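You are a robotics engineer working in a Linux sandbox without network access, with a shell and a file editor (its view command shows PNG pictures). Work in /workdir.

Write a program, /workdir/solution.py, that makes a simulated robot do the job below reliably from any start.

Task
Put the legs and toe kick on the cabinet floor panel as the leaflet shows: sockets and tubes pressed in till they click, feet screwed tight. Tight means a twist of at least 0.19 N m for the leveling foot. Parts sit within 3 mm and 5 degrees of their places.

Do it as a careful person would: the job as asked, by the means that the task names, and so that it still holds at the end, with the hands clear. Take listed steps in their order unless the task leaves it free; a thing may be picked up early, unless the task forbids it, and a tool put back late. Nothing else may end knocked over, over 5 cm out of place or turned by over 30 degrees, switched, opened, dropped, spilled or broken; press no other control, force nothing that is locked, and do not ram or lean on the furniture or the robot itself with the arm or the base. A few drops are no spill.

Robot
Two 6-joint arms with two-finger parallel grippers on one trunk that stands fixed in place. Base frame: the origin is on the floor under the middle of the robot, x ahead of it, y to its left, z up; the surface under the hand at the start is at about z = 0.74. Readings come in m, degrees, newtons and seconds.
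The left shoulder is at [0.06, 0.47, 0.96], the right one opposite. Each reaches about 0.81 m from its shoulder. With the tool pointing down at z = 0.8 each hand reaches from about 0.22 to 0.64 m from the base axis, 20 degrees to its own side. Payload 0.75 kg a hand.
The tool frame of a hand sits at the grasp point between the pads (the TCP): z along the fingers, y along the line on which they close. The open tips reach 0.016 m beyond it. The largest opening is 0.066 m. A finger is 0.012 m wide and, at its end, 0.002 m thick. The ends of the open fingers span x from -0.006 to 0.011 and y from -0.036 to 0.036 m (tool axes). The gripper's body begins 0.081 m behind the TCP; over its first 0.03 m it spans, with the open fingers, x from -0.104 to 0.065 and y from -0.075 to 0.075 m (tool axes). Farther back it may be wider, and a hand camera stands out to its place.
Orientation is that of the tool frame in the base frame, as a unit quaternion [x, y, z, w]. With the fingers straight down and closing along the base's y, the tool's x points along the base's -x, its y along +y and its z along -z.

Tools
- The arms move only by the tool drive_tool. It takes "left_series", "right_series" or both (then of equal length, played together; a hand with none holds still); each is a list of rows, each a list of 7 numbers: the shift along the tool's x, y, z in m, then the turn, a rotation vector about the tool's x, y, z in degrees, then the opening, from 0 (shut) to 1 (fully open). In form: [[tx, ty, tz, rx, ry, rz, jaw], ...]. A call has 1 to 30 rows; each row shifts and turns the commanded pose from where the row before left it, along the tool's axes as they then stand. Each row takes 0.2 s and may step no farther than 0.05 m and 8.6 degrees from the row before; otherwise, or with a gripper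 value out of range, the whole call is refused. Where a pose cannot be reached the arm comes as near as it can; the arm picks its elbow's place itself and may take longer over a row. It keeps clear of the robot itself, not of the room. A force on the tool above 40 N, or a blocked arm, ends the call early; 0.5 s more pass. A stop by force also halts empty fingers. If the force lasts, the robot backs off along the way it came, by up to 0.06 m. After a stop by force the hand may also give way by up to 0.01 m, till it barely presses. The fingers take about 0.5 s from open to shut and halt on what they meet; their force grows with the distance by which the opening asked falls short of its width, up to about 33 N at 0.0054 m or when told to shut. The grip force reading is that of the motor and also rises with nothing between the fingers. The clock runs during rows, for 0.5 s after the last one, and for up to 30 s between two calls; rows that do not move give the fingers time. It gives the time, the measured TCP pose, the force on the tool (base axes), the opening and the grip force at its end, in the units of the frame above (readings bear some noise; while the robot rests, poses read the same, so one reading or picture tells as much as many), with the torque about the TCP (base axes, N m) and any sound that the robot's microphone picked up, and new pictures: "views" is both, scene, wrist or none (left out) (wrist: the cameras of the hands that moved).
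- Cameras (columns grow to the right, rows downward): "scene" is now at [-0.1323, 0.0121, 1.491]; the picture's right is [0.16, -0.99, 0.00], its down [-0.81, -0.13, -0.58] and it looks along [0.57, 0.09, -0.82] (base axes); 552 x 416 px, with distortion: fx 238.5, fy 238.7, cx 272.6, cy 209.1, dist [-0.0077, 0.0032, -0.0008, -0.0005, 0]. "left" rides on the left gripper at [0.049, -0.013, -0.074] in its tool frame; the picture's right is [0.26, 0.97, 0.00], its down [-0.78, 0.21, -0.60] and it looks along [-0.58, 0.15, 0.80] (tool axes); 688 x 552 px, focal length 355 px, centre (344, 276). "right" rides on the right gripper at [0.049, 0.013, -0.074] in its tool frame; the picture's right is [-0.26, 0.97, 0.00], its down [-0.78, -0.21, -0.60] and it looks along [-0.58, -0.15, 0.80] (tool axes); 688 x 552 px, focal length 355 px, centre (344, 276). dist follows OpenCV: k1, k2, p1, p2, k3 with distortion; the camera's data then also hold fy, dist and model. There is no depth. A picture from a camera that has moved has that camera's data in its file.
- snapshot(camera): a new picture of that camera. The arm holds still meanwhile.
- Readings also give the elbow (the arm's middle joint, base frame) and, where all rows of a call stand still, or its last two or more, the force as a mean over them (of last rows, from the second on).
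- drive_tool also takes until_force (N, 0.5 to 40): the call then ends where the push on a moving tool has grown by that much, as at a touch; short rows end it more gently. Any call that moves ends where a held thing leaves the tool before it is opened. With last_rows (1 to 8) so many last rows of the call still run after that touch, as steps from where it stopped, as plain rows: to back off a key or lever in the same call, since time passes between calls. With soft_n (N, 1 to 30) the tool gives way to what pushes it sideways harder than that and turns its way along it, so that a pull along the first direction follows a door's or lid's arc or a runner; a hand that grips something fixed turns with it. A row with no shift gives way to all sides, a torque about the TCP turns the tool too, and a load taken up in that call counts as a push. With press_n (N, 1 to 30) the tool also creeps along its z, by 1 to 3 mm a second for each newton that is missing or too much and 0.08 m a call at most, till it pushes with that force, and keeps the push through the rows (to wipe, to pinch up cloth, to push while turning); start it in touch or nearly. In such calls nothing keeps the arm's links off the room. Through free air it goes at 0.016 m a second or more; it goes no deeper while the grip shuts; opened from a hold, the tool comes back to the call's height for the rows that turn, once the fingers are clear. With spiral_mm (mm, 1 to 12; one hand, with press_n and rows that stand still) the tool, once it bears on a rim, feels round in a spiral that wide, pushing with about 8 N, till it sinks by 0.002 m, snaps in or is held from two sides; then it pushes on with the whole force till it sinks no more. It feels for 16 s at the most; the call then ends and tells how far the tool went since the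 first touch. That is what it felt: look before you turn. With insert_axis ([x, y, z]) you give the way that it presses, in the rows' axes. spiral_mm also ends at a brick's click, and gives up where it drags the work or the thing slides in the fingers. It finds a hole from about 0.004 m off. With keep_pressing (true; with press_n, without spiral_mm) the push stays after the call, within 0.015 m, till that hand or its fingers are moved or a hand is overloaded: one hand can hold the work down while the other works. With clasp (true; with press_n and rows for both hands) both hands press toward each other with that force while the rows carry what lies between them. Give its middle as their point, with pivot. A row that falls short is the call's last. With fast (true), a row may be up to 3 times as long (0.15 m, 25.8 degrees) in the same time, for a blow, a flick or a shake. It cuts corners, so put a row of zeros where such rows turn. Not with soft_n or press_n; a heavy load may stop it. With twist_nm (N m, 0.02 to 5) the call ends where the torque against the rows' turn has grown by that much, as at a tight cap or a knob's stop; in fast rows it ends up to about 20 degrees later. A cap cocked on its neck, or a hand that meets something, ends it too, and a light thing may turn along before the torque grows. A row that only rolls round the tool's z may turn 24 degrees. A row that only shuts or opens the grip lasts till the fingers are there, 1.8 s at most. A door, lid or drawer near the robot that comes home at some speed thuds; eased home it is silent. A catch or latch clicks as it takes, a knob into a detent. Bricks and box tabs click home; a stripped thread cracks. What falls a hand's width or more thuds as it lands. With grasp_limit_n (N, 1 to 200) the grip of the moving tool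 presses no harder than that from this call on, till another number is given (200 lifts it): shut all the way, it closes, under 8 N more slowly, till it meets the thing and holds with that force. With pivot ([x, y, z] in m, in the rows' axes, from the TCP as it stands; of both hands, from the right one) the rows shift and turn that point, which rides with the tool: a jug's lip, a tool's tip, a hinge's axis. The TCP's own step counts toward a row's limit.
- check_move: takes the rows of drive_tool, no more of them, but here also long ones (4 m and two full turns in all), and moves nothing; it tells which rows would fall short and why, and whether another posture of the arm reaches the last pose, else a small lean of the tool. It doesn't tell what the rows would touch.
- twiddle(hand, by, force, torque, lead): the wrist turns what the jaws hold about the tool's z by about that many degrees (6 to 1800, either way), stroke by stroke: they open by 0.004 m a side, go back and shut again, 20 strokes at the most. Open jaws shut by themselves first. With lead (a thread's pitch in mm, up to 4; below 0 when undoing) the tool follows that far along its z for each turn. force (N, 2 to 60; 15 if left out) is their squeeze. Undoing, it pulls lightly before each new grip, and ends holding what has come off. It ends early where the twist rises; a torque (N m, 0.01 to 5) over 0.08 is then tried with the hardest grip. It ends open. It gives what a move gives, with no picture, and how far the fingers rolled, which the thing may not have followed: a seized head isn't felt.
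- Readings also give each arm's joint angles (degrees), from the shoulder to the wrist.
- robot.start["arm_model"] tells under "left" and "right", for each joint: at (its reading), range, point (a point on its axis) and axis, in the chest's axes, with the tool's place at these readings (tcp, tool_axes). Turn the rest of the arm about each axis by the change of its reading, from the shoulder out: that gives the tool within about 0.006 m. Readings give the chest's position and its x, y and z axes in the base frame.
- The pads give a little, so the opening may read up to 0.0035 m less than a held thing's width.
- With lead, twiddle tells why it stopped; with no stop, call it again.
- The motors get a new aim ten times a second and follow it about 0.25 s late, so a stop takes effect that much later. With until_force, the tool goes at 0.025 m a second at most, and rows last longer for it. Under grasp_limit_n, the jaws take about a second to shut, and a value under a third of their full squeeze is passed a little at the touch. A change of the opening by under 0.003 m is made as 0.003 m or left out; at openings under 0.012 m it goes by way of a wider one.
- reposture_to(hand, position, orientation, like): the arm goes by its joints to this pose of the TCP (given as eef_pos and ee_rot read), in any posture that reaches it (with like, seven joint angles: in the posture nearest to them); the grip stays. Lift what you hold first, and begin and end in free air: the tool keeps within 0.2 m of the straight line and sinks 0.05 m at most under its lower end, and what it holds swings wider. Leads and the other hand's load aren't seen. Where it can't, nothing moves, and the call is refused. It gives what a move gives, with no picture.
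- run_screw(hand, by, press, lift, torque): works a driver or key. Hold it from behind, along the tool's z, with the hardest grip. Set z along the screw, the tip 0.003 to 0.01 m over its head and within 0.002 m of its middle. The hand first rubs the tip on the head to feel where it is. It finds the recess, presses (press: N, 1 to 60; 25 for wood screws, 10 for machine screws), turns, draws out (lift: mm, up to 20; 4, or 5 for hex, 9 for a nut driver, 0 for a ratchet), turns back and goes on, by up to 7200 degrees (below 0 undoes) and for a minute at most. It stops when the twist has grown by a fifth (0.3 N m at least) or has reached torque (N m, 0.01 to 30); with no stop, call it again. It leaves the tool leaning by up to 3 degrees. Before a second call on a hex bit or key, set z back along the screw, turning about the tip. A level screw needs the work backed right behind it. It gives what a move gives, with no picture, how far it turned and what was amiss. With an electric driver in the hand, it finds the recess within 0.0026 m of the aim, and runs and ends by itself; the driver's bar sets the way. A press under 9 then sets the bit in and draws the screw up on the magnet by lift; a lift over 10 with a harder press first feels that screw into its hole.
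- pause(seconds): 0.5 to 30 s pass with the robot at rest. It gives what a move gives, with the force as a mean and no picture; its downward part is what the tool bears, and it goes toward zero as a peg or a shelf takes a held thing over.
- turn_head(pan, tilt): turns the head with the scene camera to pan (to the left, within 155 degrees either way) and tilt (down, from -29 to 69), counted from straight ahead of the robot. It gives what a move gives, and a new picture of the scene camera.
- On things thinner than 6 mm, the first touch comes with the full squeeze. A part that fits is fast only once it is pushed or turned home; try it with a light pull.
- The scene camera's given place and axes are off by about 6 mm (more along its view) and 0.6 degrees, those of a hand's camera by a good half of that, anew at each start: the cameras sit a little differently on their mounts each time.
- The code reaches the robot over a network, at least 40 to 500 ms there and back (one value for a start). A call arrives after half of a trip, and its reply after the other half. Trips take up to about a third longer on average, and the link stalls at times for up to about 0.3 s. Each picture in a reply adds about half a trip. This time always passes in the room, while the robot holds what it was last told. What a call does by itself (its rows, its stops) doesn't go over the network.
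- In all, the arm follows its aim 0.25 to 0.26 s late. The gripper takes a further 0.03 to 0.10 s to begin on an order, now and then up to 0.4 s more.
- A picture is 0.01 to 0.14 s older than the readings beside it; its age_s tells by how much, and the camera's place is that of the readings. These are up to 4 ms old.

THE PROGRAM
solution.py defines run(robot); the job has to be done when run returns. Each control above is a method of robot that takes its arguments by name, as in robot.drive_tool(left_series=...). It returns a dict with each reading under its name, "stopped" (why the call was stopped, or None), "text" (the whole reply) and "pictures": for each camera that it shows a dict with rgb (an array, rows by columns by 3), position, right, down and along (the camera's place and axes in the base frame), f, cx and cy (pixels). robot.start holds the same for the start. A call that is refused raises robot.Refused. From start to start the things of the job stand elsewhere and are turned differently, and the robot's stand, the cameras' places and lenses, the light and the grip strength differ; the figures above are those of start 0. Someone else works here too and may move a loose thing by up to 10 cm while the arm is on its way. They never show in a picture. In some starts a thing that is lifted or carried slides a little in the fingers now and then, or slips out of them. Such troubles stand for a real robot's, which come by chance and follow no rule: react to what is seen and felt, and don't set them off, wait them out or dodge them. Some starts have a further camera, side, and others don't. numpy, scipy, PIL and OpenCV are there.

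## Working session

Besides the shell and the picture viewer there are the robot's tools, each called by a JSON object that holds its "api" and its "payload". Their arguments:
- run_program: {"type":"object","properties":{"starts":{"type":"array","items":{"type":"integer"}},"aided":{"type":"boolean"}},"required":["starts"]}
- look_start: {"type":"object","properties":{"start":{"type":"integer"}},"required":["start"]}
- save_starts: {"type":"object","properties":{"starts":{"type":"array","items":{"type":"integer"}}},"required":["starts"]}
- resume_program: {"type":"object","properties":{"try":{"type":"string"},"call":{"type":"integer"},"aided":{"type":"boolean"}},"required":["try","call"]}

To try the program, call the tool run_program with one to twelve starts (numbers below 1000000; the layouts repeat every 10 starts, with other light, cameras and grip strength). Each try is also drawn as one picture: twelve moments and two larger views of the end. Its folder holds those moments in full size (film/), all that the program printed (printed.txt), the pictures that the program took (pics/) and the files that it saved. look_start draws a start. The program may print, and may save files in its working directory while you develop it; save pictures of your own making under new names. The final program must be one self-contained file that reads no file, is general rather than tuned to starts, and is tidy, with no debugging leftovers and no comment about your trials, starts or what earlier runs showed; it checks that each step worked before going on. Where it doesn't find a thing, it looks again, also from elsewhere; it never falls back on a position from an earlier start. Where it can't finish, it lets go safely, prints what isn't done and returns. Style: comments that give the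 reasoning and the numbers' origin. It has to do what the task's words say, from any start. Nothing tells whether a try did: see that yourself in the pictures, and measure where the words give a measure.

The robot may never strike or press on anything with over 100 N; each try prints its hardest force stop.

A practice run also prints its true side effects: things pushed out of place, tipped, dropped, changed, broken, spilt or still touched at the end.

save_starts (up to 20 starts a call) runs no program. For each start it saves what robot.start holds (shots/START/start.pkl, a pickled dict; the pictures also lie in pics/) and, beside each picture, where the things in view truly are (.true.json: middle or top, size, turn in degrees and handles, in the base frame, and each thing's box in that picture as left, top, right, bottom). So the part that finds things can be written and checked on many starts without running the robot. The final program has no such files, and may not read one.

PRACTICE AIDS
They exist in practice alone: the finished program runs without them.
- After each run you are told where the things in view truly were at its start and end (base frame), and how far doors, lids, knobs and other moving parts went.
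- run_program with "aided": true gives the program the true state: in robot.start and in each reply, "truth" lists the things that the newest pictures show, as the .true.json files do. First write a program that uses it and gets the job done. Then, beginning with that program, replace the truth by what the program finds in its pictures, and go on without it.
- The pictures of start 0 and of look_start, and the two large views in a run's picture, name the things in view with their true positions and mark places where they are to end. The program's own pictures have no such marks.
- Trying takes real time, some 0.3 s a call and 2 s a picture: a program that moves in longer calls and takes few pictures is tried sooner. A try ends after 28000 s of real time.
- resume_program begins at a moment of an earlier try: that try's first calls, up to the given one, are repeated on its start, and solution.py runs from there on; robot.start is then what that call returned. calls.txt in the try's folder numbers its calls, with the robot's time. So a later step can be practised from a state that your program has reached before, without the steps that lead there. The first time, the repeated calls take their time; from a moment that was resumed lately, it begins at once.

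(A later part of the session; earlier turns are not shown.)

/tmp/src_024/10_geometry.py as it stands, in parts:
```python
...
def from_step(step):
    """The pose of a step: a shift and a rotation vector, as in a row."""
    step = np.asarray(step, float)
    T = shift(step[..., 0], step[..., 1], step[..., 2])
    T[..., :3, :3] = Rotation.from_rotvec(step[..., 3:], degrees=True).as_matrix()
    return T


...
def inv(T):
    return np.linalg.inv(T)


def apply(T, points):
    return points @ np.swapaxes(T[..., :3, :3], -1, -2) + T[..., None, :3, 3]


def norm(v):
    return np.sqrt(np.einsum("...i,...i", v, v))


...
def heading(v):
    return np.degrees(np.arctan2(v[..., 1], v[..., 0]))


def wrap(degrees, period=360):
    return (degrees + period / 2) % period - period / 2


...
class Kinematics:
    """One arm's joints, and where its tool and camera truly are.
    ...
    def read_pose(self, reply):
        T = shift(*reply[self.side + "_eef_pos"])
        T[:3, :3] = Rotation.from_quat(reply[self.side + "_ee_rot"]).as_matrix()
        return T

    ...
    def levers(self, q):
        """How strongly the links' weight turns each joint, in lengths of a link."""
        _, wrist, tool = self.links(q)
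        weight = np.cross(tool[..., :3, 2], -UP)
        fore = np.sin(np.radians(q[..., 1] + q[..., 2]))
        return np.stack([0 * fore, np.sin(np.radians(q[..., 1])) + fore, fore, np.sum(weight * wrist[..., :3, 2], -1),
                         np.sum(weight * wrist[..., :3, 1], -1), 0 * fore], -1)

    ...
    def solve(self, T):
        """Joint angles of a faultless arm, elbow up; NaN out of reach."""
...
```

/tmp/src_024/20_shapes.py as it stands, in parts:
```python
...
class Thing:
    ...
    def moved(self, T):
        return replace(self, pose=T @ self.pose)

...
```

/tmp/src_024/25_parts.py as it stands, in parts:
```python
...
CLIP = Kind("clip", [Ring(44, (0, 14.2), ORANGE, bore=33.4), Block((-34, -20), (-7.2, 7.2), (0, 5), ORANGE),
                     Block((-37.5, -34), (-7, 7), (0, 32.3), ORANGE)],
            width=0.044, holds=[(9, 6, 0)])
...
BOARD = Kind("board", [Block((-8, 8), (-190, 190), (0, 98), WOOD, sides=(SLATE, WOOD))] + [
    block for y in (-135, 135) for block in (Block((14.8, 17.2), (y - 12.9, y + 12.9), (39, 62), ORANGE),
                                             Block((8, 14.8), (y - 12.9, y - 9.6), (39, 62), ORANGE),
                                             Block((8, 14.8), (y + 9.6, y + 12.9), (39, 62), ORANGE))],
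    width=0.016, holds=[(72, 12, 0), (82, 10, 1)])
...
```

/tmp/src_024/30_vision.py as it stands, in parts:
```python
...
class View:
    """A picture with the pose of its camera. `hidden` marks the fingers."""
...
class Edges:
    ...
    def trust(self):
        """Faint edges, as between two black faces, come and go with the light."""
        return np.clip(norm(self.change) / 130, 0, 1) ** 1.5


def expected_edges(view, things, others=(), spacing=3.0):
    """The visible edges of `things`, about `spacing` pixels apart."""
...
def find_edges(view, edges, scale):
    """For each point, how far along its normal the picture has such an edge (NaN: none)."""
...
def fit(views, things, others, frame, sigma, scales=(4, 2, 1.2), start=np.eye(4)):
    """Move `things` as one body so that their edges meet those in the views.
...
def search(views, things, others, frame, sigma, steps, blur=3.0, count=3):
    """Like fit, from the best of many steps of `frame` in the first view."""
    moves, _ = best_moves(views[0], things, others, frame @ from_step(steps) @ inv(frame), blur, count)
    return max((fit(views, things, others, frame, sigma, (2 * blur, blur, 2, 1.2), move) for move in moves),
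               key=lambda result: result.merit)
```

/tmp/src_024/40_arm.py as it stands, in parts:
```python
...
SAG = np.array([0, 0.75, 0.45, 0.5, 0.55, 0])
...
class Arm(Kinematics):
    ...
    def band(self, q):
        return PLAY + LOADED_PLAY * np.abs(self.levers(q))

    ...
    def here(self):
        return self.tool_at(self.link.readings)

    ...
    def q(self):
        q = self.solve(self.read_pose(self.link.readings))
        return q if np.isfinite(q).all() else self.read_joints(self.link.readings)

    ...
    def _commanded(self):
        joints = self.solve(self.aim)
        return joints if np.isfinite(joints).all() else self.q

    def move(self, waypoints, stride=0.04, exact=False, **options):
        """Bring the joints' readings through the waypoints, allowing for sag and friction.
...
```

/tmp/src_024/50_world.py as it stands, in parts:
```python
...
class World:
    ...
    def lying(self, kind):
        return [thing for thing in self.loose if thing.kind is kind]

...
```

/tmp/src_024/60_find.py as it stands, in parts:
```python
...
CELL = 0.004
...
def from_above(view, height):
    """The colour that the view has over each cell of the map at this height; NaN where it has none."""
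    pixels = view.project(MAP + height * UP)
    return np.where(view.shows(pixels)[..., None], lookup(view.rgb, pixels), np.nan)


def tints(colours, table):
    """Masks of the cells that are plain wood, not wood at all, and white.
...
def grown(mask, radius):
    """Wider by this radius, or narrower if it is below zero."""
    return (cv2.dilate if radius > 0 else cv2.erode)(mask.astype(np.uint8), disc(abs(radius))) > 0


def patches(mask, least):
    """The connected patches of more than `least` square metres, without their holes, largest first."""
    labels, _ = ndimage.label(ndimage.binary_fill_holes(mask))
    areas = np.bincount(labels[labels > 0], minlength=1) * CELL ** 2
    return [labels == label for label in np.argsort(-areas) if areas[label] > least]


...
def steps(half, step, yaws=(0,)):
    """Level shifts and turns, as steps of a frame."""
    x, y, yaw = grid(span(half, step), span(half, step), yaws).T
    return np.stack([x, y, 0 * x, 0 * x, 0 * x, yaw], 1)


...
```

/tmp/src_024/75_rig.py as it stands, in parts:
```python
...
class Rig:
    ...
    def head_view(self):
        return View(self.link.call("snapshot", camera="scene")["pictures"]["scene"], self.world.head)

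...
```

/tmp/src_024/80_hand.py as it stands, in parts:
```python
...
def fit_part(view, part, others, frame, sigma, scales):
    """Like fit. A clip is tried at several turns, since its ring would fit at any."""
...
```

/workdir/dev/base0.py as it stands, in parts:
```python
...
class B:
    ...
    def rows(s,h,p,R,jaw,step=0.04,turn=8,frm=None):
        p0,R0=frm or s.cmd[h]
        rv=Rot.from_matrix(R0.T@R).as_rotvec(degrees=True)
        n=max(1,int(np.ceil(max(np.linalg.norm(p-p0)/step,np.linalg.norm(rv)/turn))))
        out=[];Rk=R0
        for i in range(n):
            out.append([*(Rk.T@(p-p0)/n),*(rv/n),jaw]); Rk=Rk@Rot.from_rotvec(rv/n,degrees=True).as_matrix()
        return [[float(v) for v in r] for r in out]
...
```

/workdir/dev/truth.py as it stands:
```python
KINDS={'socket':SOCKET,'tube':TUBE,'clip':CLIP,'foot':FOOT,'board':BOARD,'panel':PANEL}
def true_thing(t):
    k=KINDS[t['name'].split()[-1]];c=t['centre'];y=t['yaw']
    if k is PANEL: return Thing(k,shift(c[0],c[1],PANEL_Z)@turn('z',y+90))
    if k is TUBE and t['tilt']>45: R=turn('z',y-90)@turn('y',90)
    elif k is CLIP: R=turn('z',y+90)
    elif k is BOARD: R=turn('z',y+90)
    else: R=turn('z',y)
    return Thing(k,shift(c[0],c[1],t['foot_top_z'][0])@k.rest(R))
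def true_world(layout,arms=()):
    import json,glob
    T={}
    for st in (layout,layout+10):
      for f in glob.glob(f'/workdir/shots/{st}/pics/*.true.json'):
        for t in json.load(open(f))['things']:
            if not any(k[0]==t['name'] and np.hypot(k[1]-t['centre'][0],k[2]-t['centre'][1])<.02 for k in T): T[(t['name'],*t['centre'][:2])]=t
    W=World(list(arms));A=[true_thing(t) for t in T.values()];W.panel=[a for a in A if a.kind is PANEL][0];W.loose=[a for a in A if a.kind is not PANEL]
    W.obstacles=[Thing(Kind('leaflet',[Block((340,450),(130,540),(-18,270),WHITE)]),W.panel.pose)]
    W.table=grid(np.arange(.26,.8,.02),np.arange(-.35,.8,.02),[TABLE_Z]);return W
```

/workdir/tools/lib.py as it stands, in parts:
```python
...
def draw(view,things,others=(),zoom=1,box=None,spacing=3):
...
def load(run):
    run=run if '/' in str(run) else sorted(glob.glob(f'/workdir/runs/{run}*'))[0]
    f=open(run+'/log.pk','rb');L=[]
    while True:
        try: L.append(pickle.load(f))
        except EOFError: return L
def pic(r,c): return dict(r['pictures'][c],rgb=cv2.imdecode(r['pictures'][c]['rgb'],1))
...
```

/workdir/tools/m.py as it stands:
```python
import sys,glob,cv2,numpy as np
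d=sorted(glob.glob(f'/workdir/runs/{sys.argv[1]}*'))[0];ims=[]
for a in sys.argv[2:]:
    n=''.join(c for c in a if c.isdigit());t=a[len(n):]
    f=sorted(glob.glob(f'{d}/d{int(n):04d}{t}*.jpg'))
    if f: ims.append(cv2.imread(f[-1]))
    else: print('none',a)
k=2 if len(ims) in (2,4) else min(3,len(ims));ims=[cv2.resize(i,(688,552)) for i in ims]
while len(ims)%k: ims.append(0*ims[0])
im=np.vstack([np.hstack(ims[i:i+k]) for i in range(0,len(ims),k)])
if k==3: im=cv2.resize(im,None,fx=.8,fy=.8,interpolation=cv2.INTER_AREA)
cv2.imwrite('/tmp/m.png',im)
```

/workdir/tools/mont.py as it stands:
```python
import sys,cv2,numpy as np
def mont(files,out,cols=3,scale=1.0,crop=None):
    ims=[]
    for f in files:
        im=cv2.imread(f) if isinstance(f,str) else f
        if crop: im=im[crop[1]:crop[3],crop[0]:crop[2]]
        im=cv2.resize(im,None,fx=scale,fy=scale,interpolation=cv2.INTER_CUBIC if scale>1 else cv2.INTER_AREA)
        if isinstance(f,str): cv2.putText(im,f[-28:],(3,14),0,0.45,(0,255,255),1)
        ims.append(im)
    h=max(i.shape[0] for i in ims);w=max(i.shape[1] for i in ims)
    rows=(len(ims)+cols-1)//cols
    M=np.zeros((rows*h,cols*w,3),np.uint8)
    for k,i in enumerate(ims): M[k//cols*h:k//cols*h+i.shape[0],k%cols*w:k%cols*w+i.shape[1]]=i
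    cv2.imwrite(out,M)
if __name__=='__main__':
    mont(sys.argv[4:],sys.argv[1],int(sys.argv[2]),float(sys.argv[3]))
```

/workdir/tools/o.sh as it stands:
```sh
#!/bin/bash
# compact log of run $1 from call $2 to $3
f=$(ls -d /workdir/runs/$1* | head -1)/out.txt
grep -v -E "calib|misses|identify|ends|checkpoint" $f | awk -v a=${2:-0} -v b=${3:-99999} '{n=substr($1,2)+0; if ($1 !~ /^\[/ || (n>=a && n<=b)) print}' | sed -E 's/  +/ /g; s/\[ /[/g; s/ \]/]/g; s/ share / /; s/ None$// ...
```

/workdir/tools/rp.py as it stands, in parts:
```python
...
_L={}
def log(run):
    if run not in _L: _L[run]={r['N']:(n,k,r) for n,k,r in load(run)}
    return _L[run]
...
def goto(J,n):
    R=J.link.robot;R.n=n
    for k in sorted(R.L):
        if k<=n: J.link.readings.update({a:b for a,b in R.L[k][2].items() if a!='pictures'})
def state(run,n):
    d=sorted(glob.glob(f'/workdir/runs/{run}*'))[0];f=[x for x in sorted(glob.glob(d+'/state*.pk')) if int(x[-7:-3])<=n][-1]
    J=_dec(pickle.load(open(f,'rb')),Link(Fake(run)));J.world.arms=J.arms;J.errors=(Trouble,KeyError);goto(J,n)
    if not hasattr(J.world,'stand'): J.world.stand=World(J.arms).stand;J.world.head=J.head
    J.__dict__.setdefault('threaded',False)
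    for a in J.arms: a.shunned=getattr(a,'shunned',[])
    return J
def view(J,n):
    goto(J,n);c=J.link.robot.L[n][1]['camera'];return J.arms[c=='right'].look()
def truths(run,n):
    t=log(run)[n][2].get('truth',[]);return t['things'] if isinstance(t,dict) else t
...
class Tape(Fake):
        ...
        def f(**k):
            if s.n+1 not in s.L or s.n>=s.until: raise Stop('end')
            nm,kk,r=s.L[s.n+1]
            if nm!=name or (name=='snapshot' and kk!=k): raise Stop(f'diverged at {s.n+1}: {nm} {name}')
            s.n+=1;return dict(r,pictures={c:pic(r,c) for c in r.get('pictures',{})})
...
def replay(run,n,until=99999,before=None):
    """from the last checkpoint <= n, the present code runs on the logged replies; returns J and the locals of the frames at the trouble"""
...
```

```bash
cd /workdir; cat > tools/servo.py <<'EOF'
exec(open('/workdir/tools/lib.py').read())
out={}
for d in sorted(glob.glob('/workdir/runs/024*')):
    L=load(d);st=L[0][2]
    for side in ('left','right'):
        K=Kinematics(side,st);aim=K.read_pose(st);rows=[];qc=K.solve(aim);run=np.zeros(6);seg=0
        for nm,k,r in L[1:]:
            s=k.get(side+'_series')
            if s is None: continue
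            s=np.array(s)
            for T in from_step(s[:,:6]):
                aim=aim@T;q=K.solve(aim);dq=np.nan_to_num(q-qc);qc=q
                run=np.where(np.abs(dq)<1e-3,run,np.where(dq*run>0,run+dq,dq))
            if r['stopped'] or any('out of reach' in x for x in r): break
            qr=K.solve(K.read_pose(r))
            if len(s)>6 and np.isfinite(qr+qc).all() and K.read_pose(r)[2,3]>.80 and 'grasp_limit_n' not in k: rows.append([qr-qc,K.levers(qr),np.where(np.abs(run)>3,np.sign(run),0),qr,np.full(6,r[side+'_finger_gap']),np.full(6,r['N'])])
        out[d[-2:],side]=np.array(rows)
pickle.dump(out,open('/tmp/servo.pk','wb'))
EOF
python3 tools/servo.py; cat > /tmp/a.py <<'EOF'
import pickle,numpy as np
np.set_printoptions(precision=2,suppress=True,linewidth=200)
out=pickle.load(open('/tmp/servo.pk','rb'))
PLAY = np.array([0.17, 0.1, 0.22, 0.1, 0.08, 0.25]);LP = np.array([0, 0.4, 0.2, 0, 0.05, 0])
for k,R in out.items():
    if len(R)<12: continue
    s=f'{k[0]}{k[1][0]} n{len(R):3d} '
    for j in range(6):
        m=R[:,2,j]!=0;e,lv,sg=R[m,0,j],R[m,1,j],R[m,2,j];band=PLAY[j]+LP[j]*abs(lv)
        A=np.stack([1+0*e,lv,-sg*band],1);w=np.ones(len(e))
        for _ in range(5):
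            x=np.linalg.lstsq(A*w[:,None],e*w,rcond=None)[0];res=e-A@x;w=1/np.sqrt(1+(res/.15)**2)
        s+=f'| sag {x[1]:.2f} b {x[2]:.2f} r {np.median(abs(res)):.2f} '
    print(s)
EOF
python3 /tmp/a.py
```

```text
30l n127 | sag 0.00 b 1.06 r 0.21 | sag 0.68 b 1.21 r 0.29 | sag 0.90 b 1.31 r 0.37 | sag -0.25 b 4.71 r 0.35 | sag 0.27 b 0.52 r 0.30 | sag 0.00 b 1.55 r 0.30 
30r n 17 | sag 0.00 b -2.65 r 0.14 | sag 0.11 b 0.78 r 0.23 | sag 4.50 b -1.70 r 0.42 | sag -1.41 b 7.85 r 0.20 | sag 0.82 b 3.23 r 0.37 | sag 0.00 b -1.05 r 0.21 
31l n124 | sag 0.00 b 0.58 r 0.18 | sag 0.08 b 1.00 r 0.24 | sag 1.10 b 0.42 r 0.33 | sag -1.66 b 4.42 r 0.19 | sag 0.33 b 0.66 r 0.25 | sag 0.00 b 1.50 r 0.28 
31r n 40 | sag 0.00 b -3.23 r 0.14 | sag -0.34 b 0.87 r 0.30 | sag -0.30 b 0.22 r 0.26 | sag -0.70 b 5.65 r 0.54 | sag 0.07 b 0.23 r 0.11 | sag 0.00 b -0.16 r 0.62 
32l n106 | sag 0.00 b 0.53 r 0.36 | sag 0.12 b 0.98 r 0.22 | sag 0.56 b 0.78 r 0.47 | sag -0.62 b 0.84 r 0.60 | sag -0.66 b 1.11 r 0.27 | sag 0.00 b 1.14 r 0.29 
32r n 44 | sag 0.00 b 1.04 r 0.16 | sag 0.85 b 1.04 r 0.34 | sag -1.28 b 0.22 r 0.68 | sag -0.72 b 5.60 r 0.39 | sag 0.67 b -1.28 r 0.50 | sag 0.00 b 2.15 r 0.28 
33l n 37 | sag 0.00 b 0.12 r 0.26 | sag 0.30 b 0.76 r 0.30 | sag -1.56 b 0.89 r 0.50 | sag -0.57 b 2.67 r 0.60 | sag 0.88 b 3.68 r 0.19 | sag 0.00 b 1.40 r 0.41 
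33r n 20 | sag 0.00 b -1.65 r 0.16 | sag -0.36 b 1.00 r 0.22 | sag 3.18 b 0.55 r 0.42 | sag 0.80 b 1.16 r 0.51 | sag -0.31 b 0.13 r 0.29 | sag 0.00 b 2.11 r 0.39 
34l n125 | sag 0.00 b 0.15 r 0.19 | sag 0.03 b 1.15 r 0.27 | sag -2.80 b 1.01 r 0.31 | sag -0.32 b -0.72 r 0.22 | sag 0.01 b 1.21 r 0.25 | sag 0.00 b 1.16 r 0.21 
34r n 38 | sag 0.00 b -2.76 r 0.21 | sag 0.34 b 0.99 r 0.23 | sag 0.96 b -0.02 r 0.23 | sag -0.55 b 6.42 r 0.61 | sag 0.32 b 3.09 r 0.21 | sag 0.00 b 0.05 r 0.39 
35l n104 | sag 0.00 b 0.36 r 0.27 | sag 0.32 b 1.01 r 0.27 | sag -2.04 b 0.80 r 0.28 | sag 0.28 b -4.97 r 0.42 | sag 0.27 b 1.63 r 0.18 | sag 0.00 b 1.22 r 0.29 
35r n 79 | sag 0.00 b 0.57 r 0.11 | sag 0.93 b 1.11 r 0.34 | sag -4.01 b -0.10 r 0.71 | sag -0.16 b 2.81 r 0.23 | sag 0.58 b 0.59 r 0.31 | sag 0.00 b 2.54 r 0.36 
36l n161 | sag 0.00 b 1.27 r 0.14 | sag 0.19 b 0.75 r 0.35 | sag -3.50 b 0.88 r 0.40 | sag -0.12 b 2.41 r 0.29 | sag 0.44 b 0.15 r 0.33 | sag 0.00 b 1.86 r 0.20 
36r n 32 | sag 0.00 b -3.21 r 0.24 | sag -0.05 b 0.99 r 0.23 | sag 1.40 b 0.60 r 0.25 | sag 1.23 b -1.78 r 0.41 | sag 0.23 b 1.04 r 0.14 | sag 0.00 b 0.96 r 0.55 
37l n149 | sag 0.00 b 0.84 r 0.18 | sag 0.57 b 1.04 r 0.42 | sag 4.86 b 1.53 r 0.53 | sag 0.15 b 2.10 r 0.22 | sag 0.11 b 2.86 r 0.40 | sag 0.00 b 0.85 r 0.41 
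37r n 38 | sag 0.00 b -1.14 r 0.17 | sag 0.59 b 1.18 r 0.29 | sag 2.14 b -0.04 r 0.56 | sag 2.55 b 4.33 r 0.52 | sag -0.23 b 4.16 r 0.23 | sag 0.00 b 0.72 r 0.57 
38l n116 | sag 0.00 b 0.41 r 0.33 | sag 0.73 b 1.15 r 0.26 | sag -0.77 b 0.87 r 0.49 | sag -0.86 b 0.24 r 0.55 | sag 0.13 b 1.80 r 0.24 | sag 0.00 b 1.46 r 0.36 
38r n 42 | sag 0.00 b -1.23 r 0.18 | sag 0.31 b 0.59 r 0.29 | sag 1.16 b 0.66 r 0.38 | sag 0.22 b -0.89 r 0.57 | sag 0.12 b 1.75 r 0.18 | sag 0.00 b 2.46 r 0.27 
39r n 17 | sag 0.00 b -2.90 r 0.46 | sag 0.53 b 0.99 r 0.23 | sag 2.76 b -0.45 r 0.18 | sag -0.71 b 2.38 r 0.21 | sag 0.48 b 0.75 r 0.09 | sag 0.00 b 0.71 r 0.15 
```

```bash
cd /workdir; cat > /tmp/a.py <<'EOF'
exec(open('/workdir/tools/rp.py').read())
np.set_printoptions(precision=2,suppress=True,linewidth=200)
_c=Arm.command
def cmd(s,*a,**k):
    r=_c(s,*a,**k);n=s.link.robot.n
    if 566<n<587: q=s.q;print(n,'cmd',s._commanded()[[0,1,2,4]],'q',q[[0,1,2,4]],'e',(q-s._commanded()-SAG*s.levers(q))[[0,1,2,4]],'play',s.play[[0,1,2,4]],s.band(q)[[1,2]])
    return r
Arm.command=cmd
J,F=replay('024_start37',560,590)
EOF
python3 /tmp/a.py
```

```text
567 cmd [-39.9   55.72  38.52  79.65] q [-39.96  56.3   39.48  79.37] e [-0.06 -0.78  0.51 -0.32] play [ 0.17  0.83 -0.42  0.09] [0.83 0.42]
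568 cmd [-39.96  54.93  39.03  79.33] q [-39.97  56.22  39.64  79.29] e [-0.01 -0.08  0.17 -0.08] play [ 0.11  0.05  0.09 -0.09] [0.83 0.42]
569 cmd [-39.96  54.93  39.03  79.33] q [-39.93  56.14  39.78  79.26] e [ 0.04 -0.16  0.31 -0.11] play [ 0.11  0.05  0.09 -0.09] [0.83 0.42]
570 cmd [-49.22  59.52  31.18  85.59] q [-48.78  59.57  33.07  84.94] e [ 0.44 -1.35  1.45 -0.67] play [-0.17  0.84 -0.42  0.08] [0.84 0.42]
572 cmd [-49.47  59.81  27.19  88.84] q [-49.04  60.52  28.87  88.36] e [ 0.44 -0.69  1.24 -0.5 ] play [-0.17  0.85 -0.42  0.08] [0.85 0.42]
573 cmd [-49.5   57.32  29.89  87.01] q [-49.02  59.53  29.78  87.45] e [ 0.49  0.81 -0.56  0.4 ] play [-0.17 -0.84  0.42 -0.08] [0.84 0.42]
574 cmd [-49.51  59.07  32.01  85.18] q [-49.11  59.57  32.38  85.25] e [ 0.4  -0.9  -0.08  0.04] play [-0.17  0.84  0.42 -0.08] [0.84 0.42]
575 cmd [-49.11  58.18  31.93  85.23] q [-49.13  59.82  32.26  85.16] e [-0.02  0.25 -0.12 -0.09] play [ 0.17 -0.06  0.34 -0.04] [0.85 0.42]
576 cmd [-48.99  57.14  28.55  87.96] q [-49.13  58.93  30.38  87.33] e [-0.14  0.39  1.38 -0.67] play [ 0.17 -0.83 -0.42  0.09] [0.84 0.42]
577 cmd [-48.9   59.59  29.75  87.16] q [-49.12  60.07  30.98  87.02] e [-0.22 -0.93  0.78 -0.16] play [ 0.17  0.84  0.42 -0.08] [0.85 0.42]
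578 cmd [-48.82  57.64  30.27  86.03] q [-49.1   59.86  29.74  86.55] e [-0.28  0.82 -0.98  0.49] play [ 0.17 -0.84  0.42 -0.09] [0.85 0.42]
579 cmd [-48.77  57.41  32.95  84.56] q [-49.03  59.21  34.01  84.13] e [-0.26  0.4   0.61 -0.45] play [ 0.17 -0.84  0.42 -0.08] [0.84 0.42]
580 cmd [-49.03  57.81  33.56  84.11] q [-49.02  58.97  35.21  83.21] e [ 0.   -0.23  1.2  -0.92] play [-0.09 -0.44  0.42 -0.08] [0.84 0.42]
581 cmd [-49.03  59.62  27.3   88.71] q [-49.04  59.77  29.4   88.09] e [-0.01 -1.25  1.65 -0.65] play [-0.09  0.84 -0.42  0.08] [0.85 0.42]
582 cmd [-49.02  57.7   29.82  86.91] q [-49.03  59.5   29.01  87.46] e [-0.    0.4  -1.26  0.52] play [-0.09 -0.84  0.42 -0.08] [0.84 0.42]
583 cmd [-49.03  59.44  32.8   85.01] q [-48.99  59.73  33.88  84.82] e [ 0.04 -1.11  0.63 -0.2 ] play [-0.1   0.84  0.42 -0.08] [0.84 0.42]
584 cmd [-48.99  58.33  33.44  84.81] q [-49.01  59.79  33.89  84.89] e [-0.02  0.06  0.01  0.07] play [-0.06 -0.26  0.42 -0.08] [0.84 0.42]
585 cmd [-48.99  58.33  33.44  84.81] q [-49.03  59.75  34.13  84.21] e [-0.04  0.02  0.25 -0.61] play [-0.06 -0.26  0.42 -0.08] [0.84 0.42]
586 cmd [-49.03  60.14  34.6   84.24] q [-48.97  59.71  34.17  84.13] e [ 0.06 -1.82 -0.89 -0.12] play [-0.1   0.85  0.42 -0.08] [0.84 0.42]
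ended at 590 Stop('end') ['advance', 'finish', 'screw', 'tighten', 'twist', 'follow', 'move', 'cmd', 'command', 'call', 'f']
```

```bash
cd /workdir; cat > /tmp/a.py <<'EOF'
exec(open('/workdir/tools/rp.py').read())
ims=[]
for run,n in (('024_start33',1172),('024_start37',1203),('024_start31',None)):
    L=log(run)
    if n is None: n=[k for k in L if L[k][0]=='snapshot' and L[k][1]['camera']=='scene'][0]
    J=state(run,n);W=J.world;goto(J,n);v=J.head_view();b=W.lying(BOARD)[0]
    s=fit([v],W.assembly,W.loose,W.panel.pose,[0.003,0.003,0.001,0.1,0.1,0.5],(3,2,1.2));v.pose=inv(s.move)@v.pose
    s=search([v],[b],W.assembly,b.pose,[0.005,0.005,0.001,0.3,0.3,1],steps(0.012,0.002),blur=1.2);b=b.moved(s.move)
    e=expected_edges(v,[b],W.assembly);g=find_edges(v,e,1.2);loc=apply(inv(b.pose),e.points)
    print(run,s.share,s.found,s.sought,b.middle,[t['centre'] for t in truths(run,n) if 'board' in t['name']])
    for key in sorted(set(map(tuple,np.round(loc[:,[0,2]]*1000).astype(int)))):
        m=(np.round(loc[:,[0,2]]*1000).astype(int)==key).all(1)
        if m.sum()>3: print('  ',key,m.sum(),e.trust[m].mean().round(2),np.nanmedian(g[m]).round(2),np.nanstd(g[m]).round(2),np.isnan(g[m]).sum())
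    ims.append(cv2.resize(draw(v,[b],W.assembly,zoom=620,box='auto'),(620,620)))
cv2.imwrite('/tmp/m.png',np.hstack(ims)[130:490])
EOF
python3 /tmp/a.py 2>&1 | grep -v Warn
```

```text
024_start33 0.5093816273522076 24.33511331724657 47.77383401859577 [0.4309 0.9032 0.7889] [[0.636, 0.148, 0.789]]
   (np.int64(-8), np.int64(0)) 25 0.35 -0.3 0.1 5
   (np.int64(-8), np.int64(98)) 25 1.0 0.23 0.46 14
024_start37 0.8873618408253895 47.26791598838948 53.267915988389476 [0.6946 0.1684 0.789 ] [[0.691, 0.175, 0.789]]
   (np.int64(-8), np.int64(0)) 29 0.35 -0.16 0.15 0
   (np.int64(-8), np.int64(98)) 29 1.0 0.06 1.02 1
Traceback (most recent call last):
  File "/tmp/a.py", line 6, in <module>
    J=state(run,n);W=J.world;goto(J,n);v=J.head_view();b=W.lying(BOARD)[0]
  File "<string>", line 19, in state
IndexError: list index out of range
```

View /tmp/m.png

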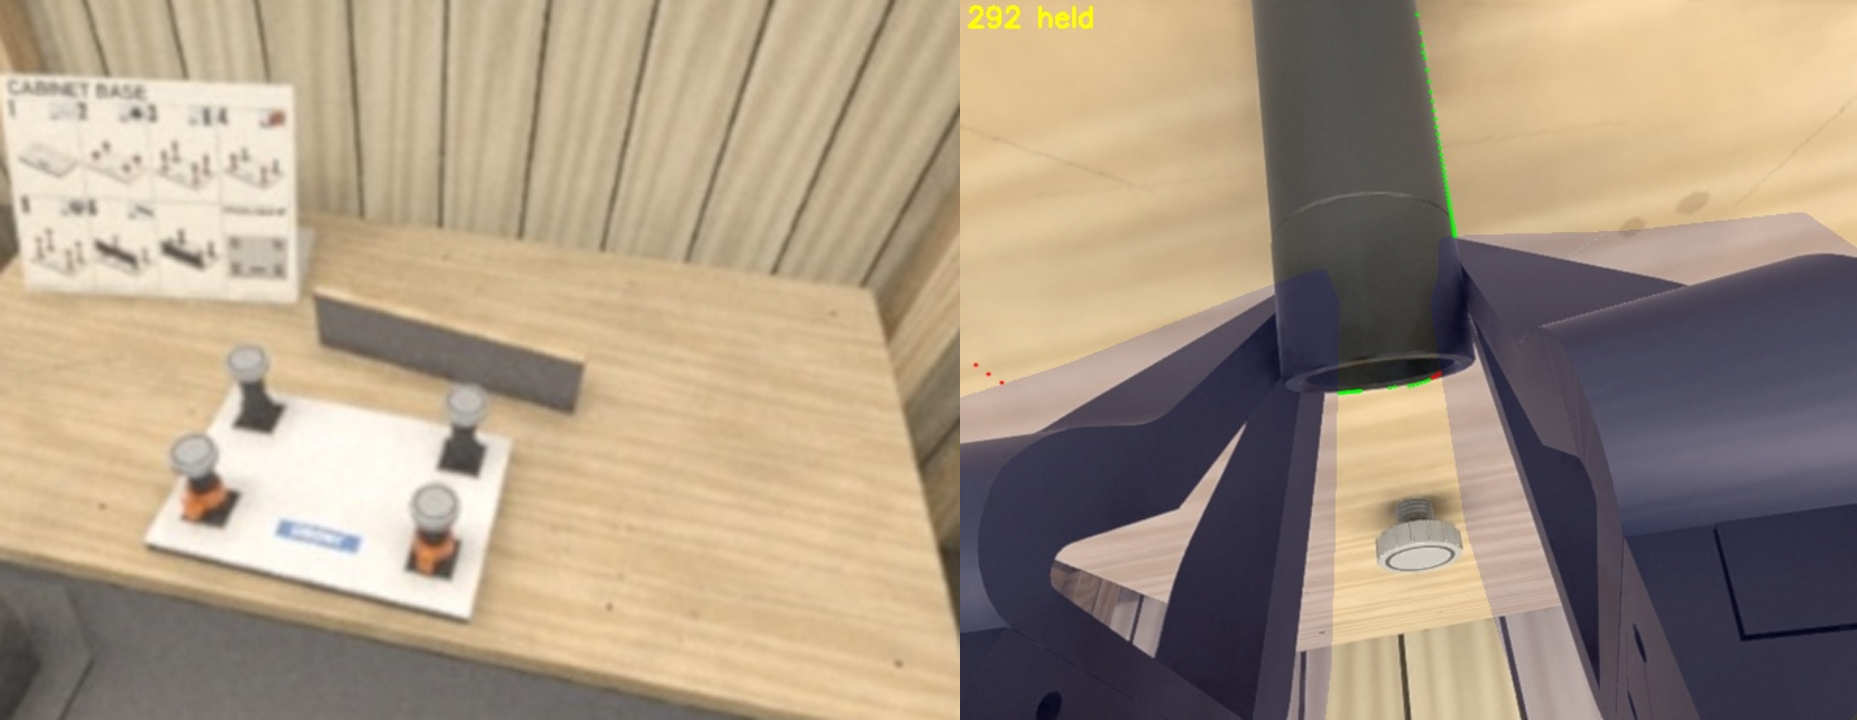

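```bash
cd /workdir; for s in 0 1 2 3 4 5 6 7 8 9; do grep -m2 -E "\] board " runs/024_start3$s/out.txt | tr '\n' ' '; echo; done; cat > /tmp/a.py <<'EOF'
exec(open('/workdir/tools/rp.py').read())
run='024_start33';L=log(run);J=state(run,60);W=J.world
p=pic(L[3][2],'scene');v=View(p,W.head)
b=W.lying(BOARD)[0];print(b.middle)
_, foreign, white = tints(from_above(v, 0.05), W.top)
faces = ndimage.binary_fill_holes(grown(foreign & ~white & grown(W.top, 0.04), CELL))
for hw in (0.028,0.02):
    print([(f[:2,3].round(2),s.round(2)) for f,s in map(rectangle, patches(grown(grown(faces, -hw), hw - CELL), 0.012))])
im=draw(v,[b],W.assembly,zoom=1.6)
m=np.nan_to_num(from_above(v,.05))[...,::-1].astype(np.uint8);m[faces]=m[faces]*.5+[0,0,120];m[W.top&~grown(W.top,-.008)]=255;m=cv2.resize(m[::-1,::-1][40:],None,fx=1.6,fy=1.6)
o=np.zeros((im.shape[0],im.shape[1]+m.shape[1],3),np.uint8);o[:,:im.shape[1]]=im;o[:m.shape[0],im.shape[1]:]=m
cv2.imwrite('/tmp/m.png',o)
EOF
python3 /tmp/a.py 2>&1 | grep -v Warn
```

```text
[3 11s] board [(9, 0.55), (6, 0.48)] [3 11s] board [(45, 0.85), (50, 0.95)] 
[3 11s] board [(52, 0.88), (57, 1.0)] [33 91s] board [(56, 1.0)] 
[3 11s] board [(61, 1.0), (52, 0.82)] [32 95s] board [(61, 1.0)] 
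[3 11s] board [(21, 0.67), (17, 0.6)] [32 89s] board [(21, 0.67)] 
[3 11s] board [(65, 1.0), (55, 1.0)] [33 87s] board [(64, 0.99)] 
[3 12s] board [(30, 0.71), (35, 0.81)] [35 117s] board [(35, 0.81)] 
[3 11s] board [(59, 1.0), (70, 1.0)] [33 104s] board [(70, 1.0)] 
[3 9s] board [(53, 0.99), (47, 0.87)] [35 101s] board [(53, 0.99)] 
[3 11s] board [(6, 0.49), (0, 0.41)] [3 11s] board [(47, 0.91), (51, 1.0)] 
[3 11s] board [(55, 0.91), (47, 0.78)] [11 30s] board [(55, 0.91)] 
[0.4264 0.903  0.789 ]
[(array([0.41, 0.88]), array([0.08, 0.41])), (array([0.62, 0.16]), array([0.09, 0.38])), (array([ 0.35, -0.47]), array([0.08, 0.27]))]
[(array([0.42, 0.88]), array([0.08, 0.42])), (array([0.62, 0.16]), array([0.09, 0.38])), (array([ 0.36, -0.47]), array([0.08, 0.3 ]))]
```

View /tmp/m.png

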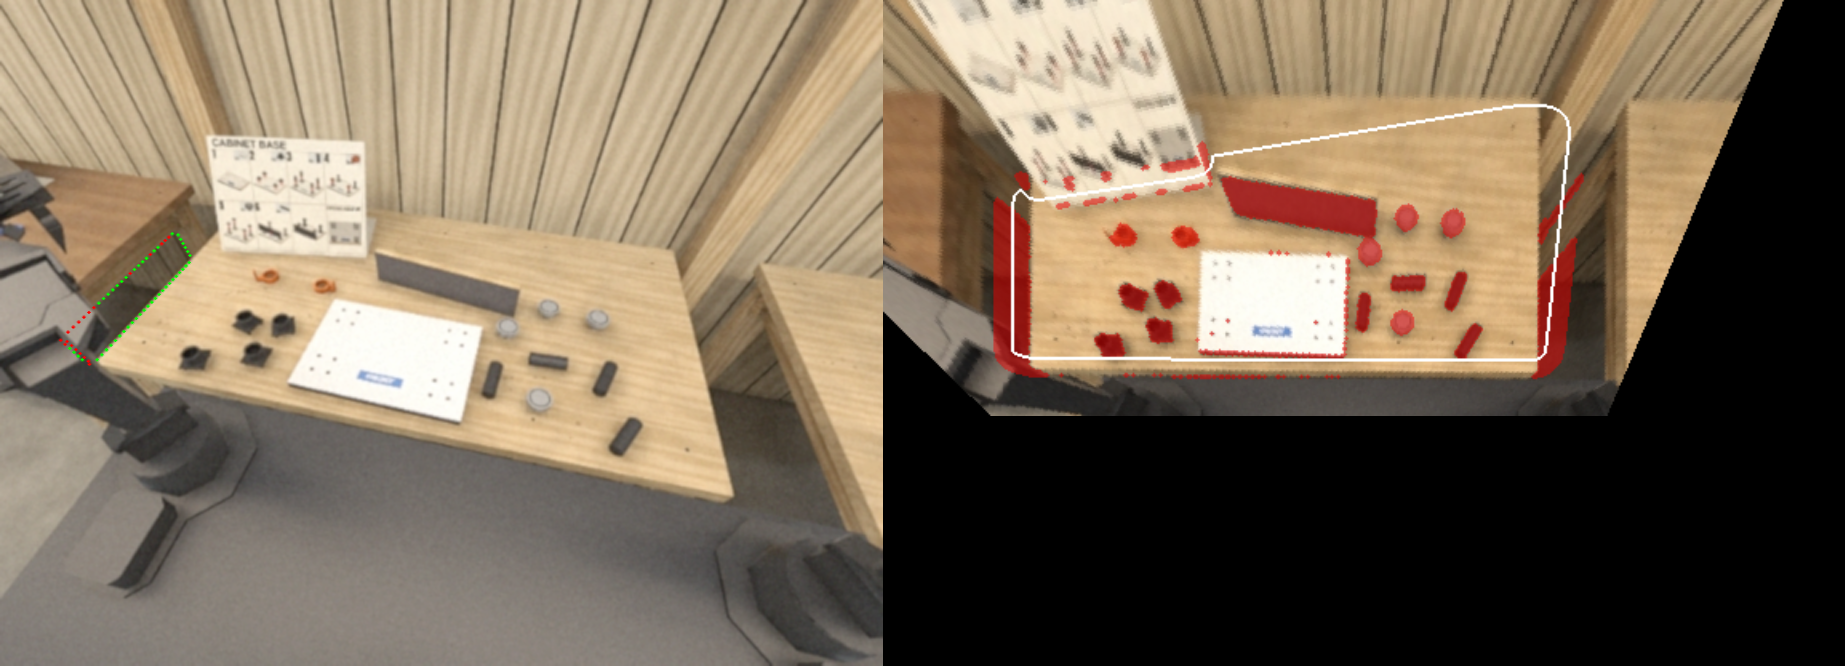

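```bash
cd /workdir; python3 - <<'EOF'
import cv2,numpy as np
f=['024_start35/d0249held','024_start33/d0359held','024_start30/d0257held','024_start35/d0327held','024_start35/d0306held','024_start37/d0598seat']
ims=[cv2.resize(cv2.imread(f'/workdir/runs/{x}.jpg'),(620,497)) for x in f]
cv2.imwrite('/tmp/m.png',np.vstack([np.hstack(ims[:3]),np.hstack(ims[3:])]))
EOF
```

```text
(no output)
```

View /tmp/m.png

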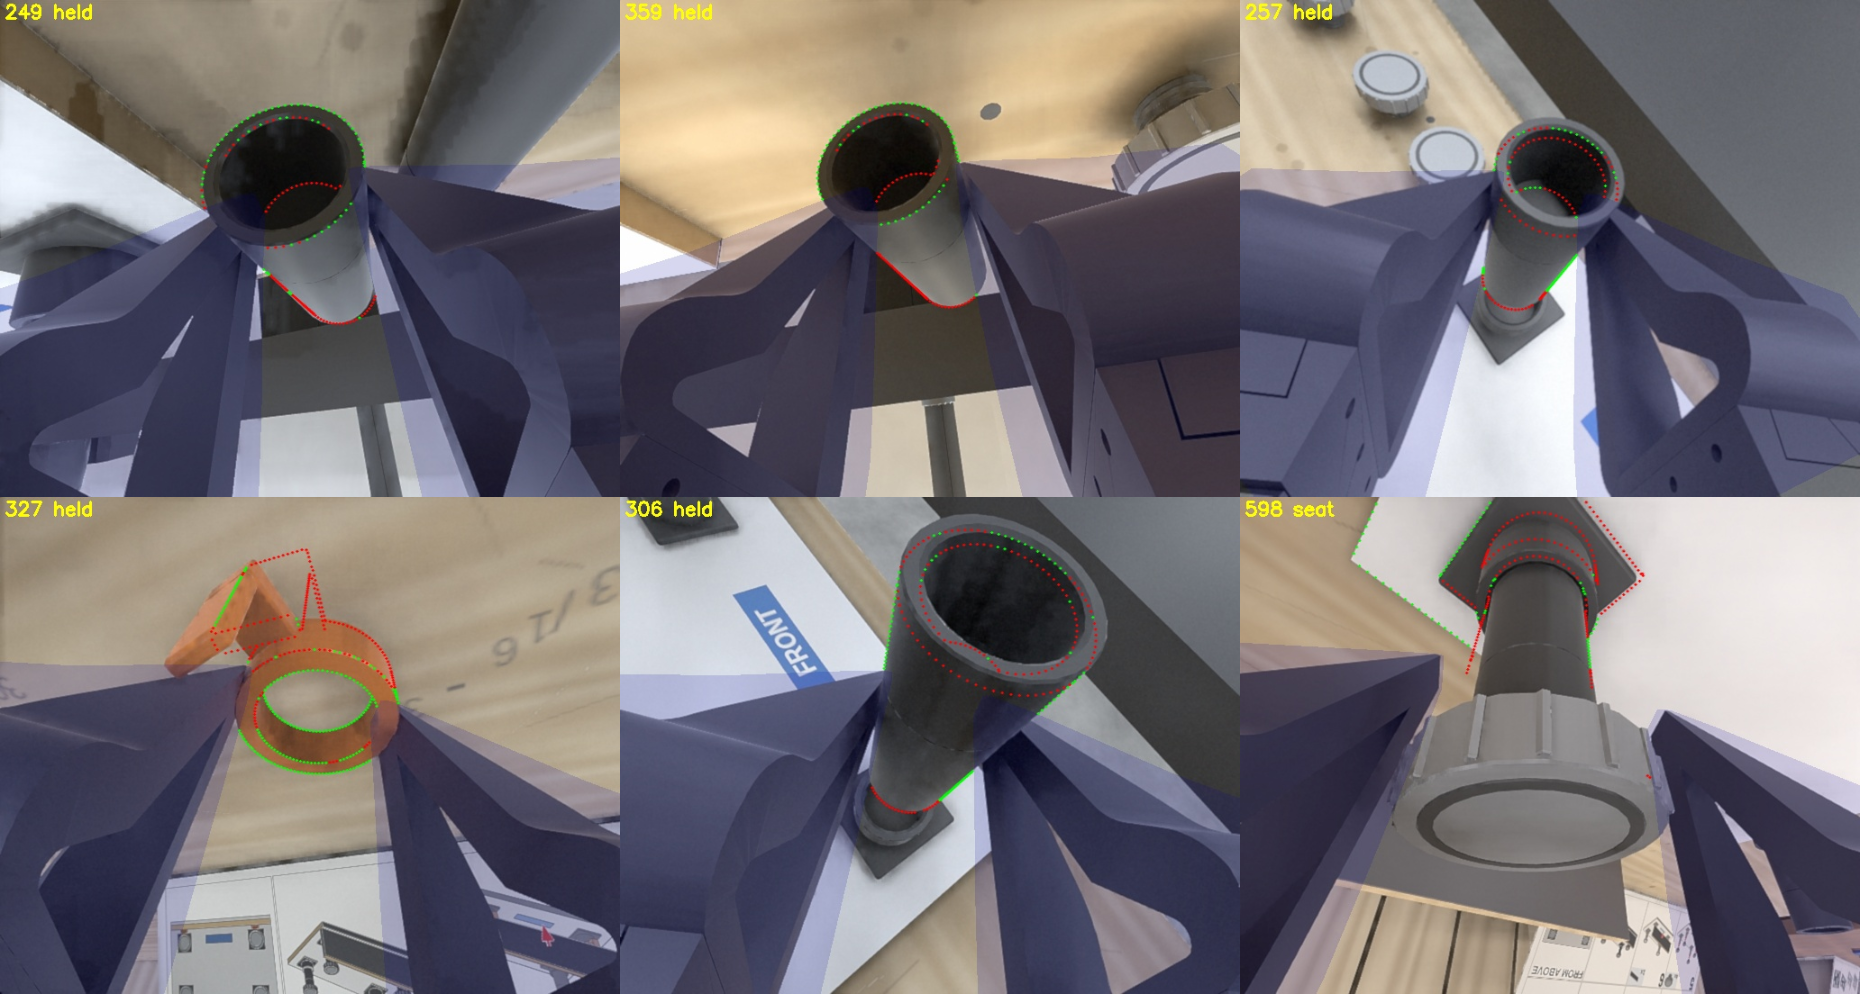

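```bash
cd /workdir; tools/o.sh 024_start35 318 362 | grep -v "true" | cut -c1-120; grep -E "identify clip" runs/024_start35/out.txt | cut -c1-100; python3 tools/m.py 024_start35 322take 327held
```

```text
[319 731s] seat 0.88 n 247 [-0.4 0.8 0.4 0. 0. 0.]
[319 731s] part tube 0.66 n 101 [0.3 0.1 -0.5 0.2 0. 0.]
[319 731s] off [0.2 0.3 -0.5 0.2 0. 0.]
[319 731s] DONE the tube at the front left
[319 731s] == the clip at the front right left 0.3 True 0.0 tilts 10.0 10.0
[321 737s] take clip 0.64 n 110 [-0.1 0.2 1.3 0. -0. -1.2]
[324 743s] at grasp [0. -1. 0.4 0.2 0.2 0.2] [4.2 1.6 -2.8]
[325 745s] gripped 0.0417 [4.1 0.5 -0.9]
[327 746s] held clip 0.57 n 220 [-0.9 0.3 -0. 0.2 0.4 -15.4]
[329 755s] held clip 0.69 n 269 [-0.4 -0.3 0.5 0.2 0.4 19.6]
[331 760s] held clip 0.75 n 286 [-0. -0. 0.1 0.1 -0.1 -2.]
[331 760s] seat 0.82 n 205 [0.8 -1.2 0.2 -0.1 -0.2 0.2]
[334 767s] over [-0.5 0.4 4.1 0. 0. 0.]
[336 770s] wiggle [-1.3 1. -8.1 0.3 0.3 -0.1] [2.2 -4.4 3.2]
[337 772s] slid [-1. 1.4 7.9 0.2 0.1 -0.1] [1.1 -1.7 1.7]
[338 772s] held clip 0.67 n 172 [-0.1 0. -0.2 0.2 1. 0.6]
[338 772s] seat 0.64 n 187 [-0.3 0.4 0.1 0.1 -0.3 0.3]
[339 778s] slid [-0.6 1.3 2. -0. -0.1 0.] [5.7 -8.1 1.4]
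[344 786s] seat 0.76 n 317 [0.3 -0.7 -0.4 -0.2 -0.3 -0.4]
[344 786s] part clip 0.73 n 164 [-0.6 0.6 -0.2 0.3 -0.2 1.]
[344 786s] off [-0.6 0.7 1.9 0.3 0. 1.]
[344 786s] DONE the clip at the front right
[344 786s] == the clip at the front left left 12.4 True 0.0 tilts 40.0 40.0
[346 791s] take clip 0.70 n 108 [1.6 -1.5 2.3 -0. -0.2 2.]
[349 797s] at grasp [-0.2 -1.4 0.6 0.1 -0. 0.2] [0.7 -0.3 1.3]
[350 798s] gripped 0.0413 [5.6 -4.2 2.5]
[352 800s] held clip 0.74 n 158 [1.2 0.1 -0.1 0.3 -2.7 -8.5]
[354 807s] held clip 0.58 n 115 [0.5 0.1 -0.6 0. 0.9 0.9]
[354 807s] seat 0.94 n 179 [-0.5 1.1 0.9 0.1 0.1 -0.2]
[356 813s] over [-0.3 -0.3 6.3 0. 0. 0.]
[358 816s] wiggle [-0.5 -0.6 -4.5 -0.3 -0. -0.3] [-0.7 0.9 0.9]
[359 819s] slid [-0.6 -0.5 9.8 -0.1 -0.3 0.3] [0.5 0.4 2.6]
[360 819s] held clip 0.65 n 110 [0.3 0.1 -0.3 0.1 -0.9 4.7]
[360 819s] seat 0.75 n 331 [-0.5 0.7 -0.1 0.2 0.1 0.1]
[361 823s] slid [-0.2 -0.9 0.2 0.4 0.1 -0.] [2.5 -2.5 8.7]
[37 122s] identify clip share 0.79 n 45 [-0.6  0.7 -0.2 -0.   0.  -4.3]
[52 172s] identify clip share 0.13 n 6 [  3.2  -1.5  -0.9   0.   -0.  -12.8]
[60 202s] identify clip share 0.84 n 78 [ 0.4 -0.3 -0.3 -0.  -0.   9.4]
none 322take
```

View /tmp/m.png

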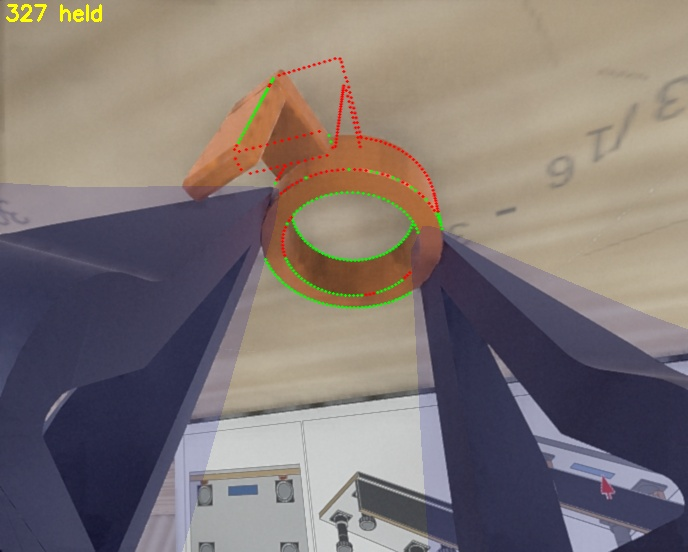

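```bash
cd /workdir; cat tools/ed.py; cat > tools/clipset.py <<'EOF'
# gathers clip views (take / held) with their true poses
exec(open('/workdir/tools/rp.py').read())
import re
S=[]
for d in sorted(glob.glob('/workdir/runs/02[34]*')):
    run=d.split('/')[-1];ev=[(int(m[1]),m[2]) for m in (re.match(r'\[(\d+) \S+ (take|held|part) clip',l) for l in open(d+'/out.txt')) if m]
    for n,tag in ev[:14]:
        J=state(run,n);L=log(run);side=L[n][1]['camera'];a=J.arms[side=='right'];v=view(J,n)
        T=[t for t in truths(run,n) if t['name'].endswith('clip') and t['tilt']<3]
        if not T: continue
        t=min(T,key=lambda t:norm(np.array(t['centre'])-a.here[:3,3]));th=true_thing(t)
        oth=J.world.assembly;oth=[o for o in oth if o.kind is not CLIP]
        S.append((run[-2:],n,tag,pic(L[n][2],side),v.pose,np.packbits(v.hidden),th.pose,[(o.kind.name,o.pose) for o in oth]))
    _L.clear()
pickle.dump(S,open('/tmp/clips.pk','wb'));print(len(S))
EOF
python3 tools/clipset.py; cat > tools/cliptest.py <<'EOF'
exec(open('/workdir/tools/rp.py').read())
S=pickle.load(open('/tmp/clips.pk','rb'));R={}
for run,n,tag,p,pose,hid,P,oth in S:
    v=View(p,pose);v.hidden=np.unpackbits(hid)[:v.hidden.size].reshape(v.hidden.shape)>0;oth=[Thing(KINDS[k],T) for k,T in oth]
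    th=Thing(CLIP,P);f=fit([v],[th],oth,P,[.003,.003,.003,.7,.7,.01],(12,8,4,2));th=th.moved(f.move)
    f=fit_part(v,th,oth,th.pose,[0.002,0.002,0.003,0.5,.5,4],(10,5,2.5,1.5))
    e=wrap(heading((f.move@th.pose)[:3,0])-heading(P[:3,0]));R.setdefault(tag,[]).append((f.share,e,int(run),n))
for t,r in R.items():
    r=np.array(r);print(t,len(r),'share',np.percentile(r[:,0],[0,10,50,90]).round(2),'yaw err',np.percentile(abs(r[:,1]),[50,90,100]).round(1),r[abs(r[:,1])>4].round(1).tolist())
EOF
time python3 tools/cliptest.py
```

```text
def edit(f,*pairs):
    s=open(f).read()
    for a,b in pairs:
        assert a in s,(f,a)
        s=s.replace(a,b)
    open(f,'w').write(s)
def between(f,a,b,new):
    s=open(f).read();i=s.index(a);j=s.index(b,i) if b else len(s)
    open(f,'w').write(s[:i]+new+s[j:])
220
take 38 share [0.06 0.55 0.86 0.92] yaw err [ 0.4  2.  29. ] [[0.2, -29.0, 20.0, 315.0], [0.1, -23.9, 20.0, 397.0], [0.2, 19.3, 20.0, 421.0]]
held 110 share [0.   0.18 0.74 0.84] yaw err [ 0.6 21.4 32.9] [[0.3, -21.3, 20.0, 321.0], [0.0, -26.6, 20.0, 331.0], [0.1, -21.0, 20.0, 403.0], [0.2, 23.7, 20.0, 405.0], [0.2, 14.2, 20.0, 413.0], [0.0, -15.0, 20.0, 429.0], [0.0, -18.5, 20.0, 431.0], [0.1, -27.0, 20.0, 438.0], [0.0, -24.0, 21.0, 300.0], [0.6, -8.4, 24.0, 297.0], [0.3, 4.7, 24.0, 307.0], [0.1, -18.2, 24.0, 320.0], [0.3, 22.7, 24.0, 330.0], [0.8, 7.6, 26.0, 316.0], [0.6, -27.1, 29.0, 342.0], [0.7, -32.9, 29.0, 344.0], [0.2, 11.2, 29.0, 352.0], [0.5, 18.9, 29.0, 366.0], [0.4, 6.2, 29.0, 375.0], [0.2, -24.7, 32.0, 353.0], [0.2, -6.2, 32.0, 376.0], [0.3, -21.4, 33.0, 406.0], [0.2, -24.3, 34.0, 294.0], [0.2, -22.1, 34.0, 317.0], [0.7, 4.7, 35.0, 331.0], [0.7, -9.4, 35.0, 360.0], [0.1, -24.0, 37.0, 340.0]]
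part 72 share [0.1  0.66 0.82 0.91] yaw err [ 0.4  1.1 24. ] [[0.3, 14.2, 20.0, 419.0], [0.1, -24.0, 20.0, 444.0], [0.2, -14.6, 24.0, 313.0], [0.4, -8.4, 24.0, 336.0], [0.3, -4.5, 29.0, 358.0], [0.3, -5.5, 29.0, 888.0], [0.3, 9.4, 29.0, 901.0]]
real	1m23.973s
user	1m23.299s
sys	0m0.844s
```

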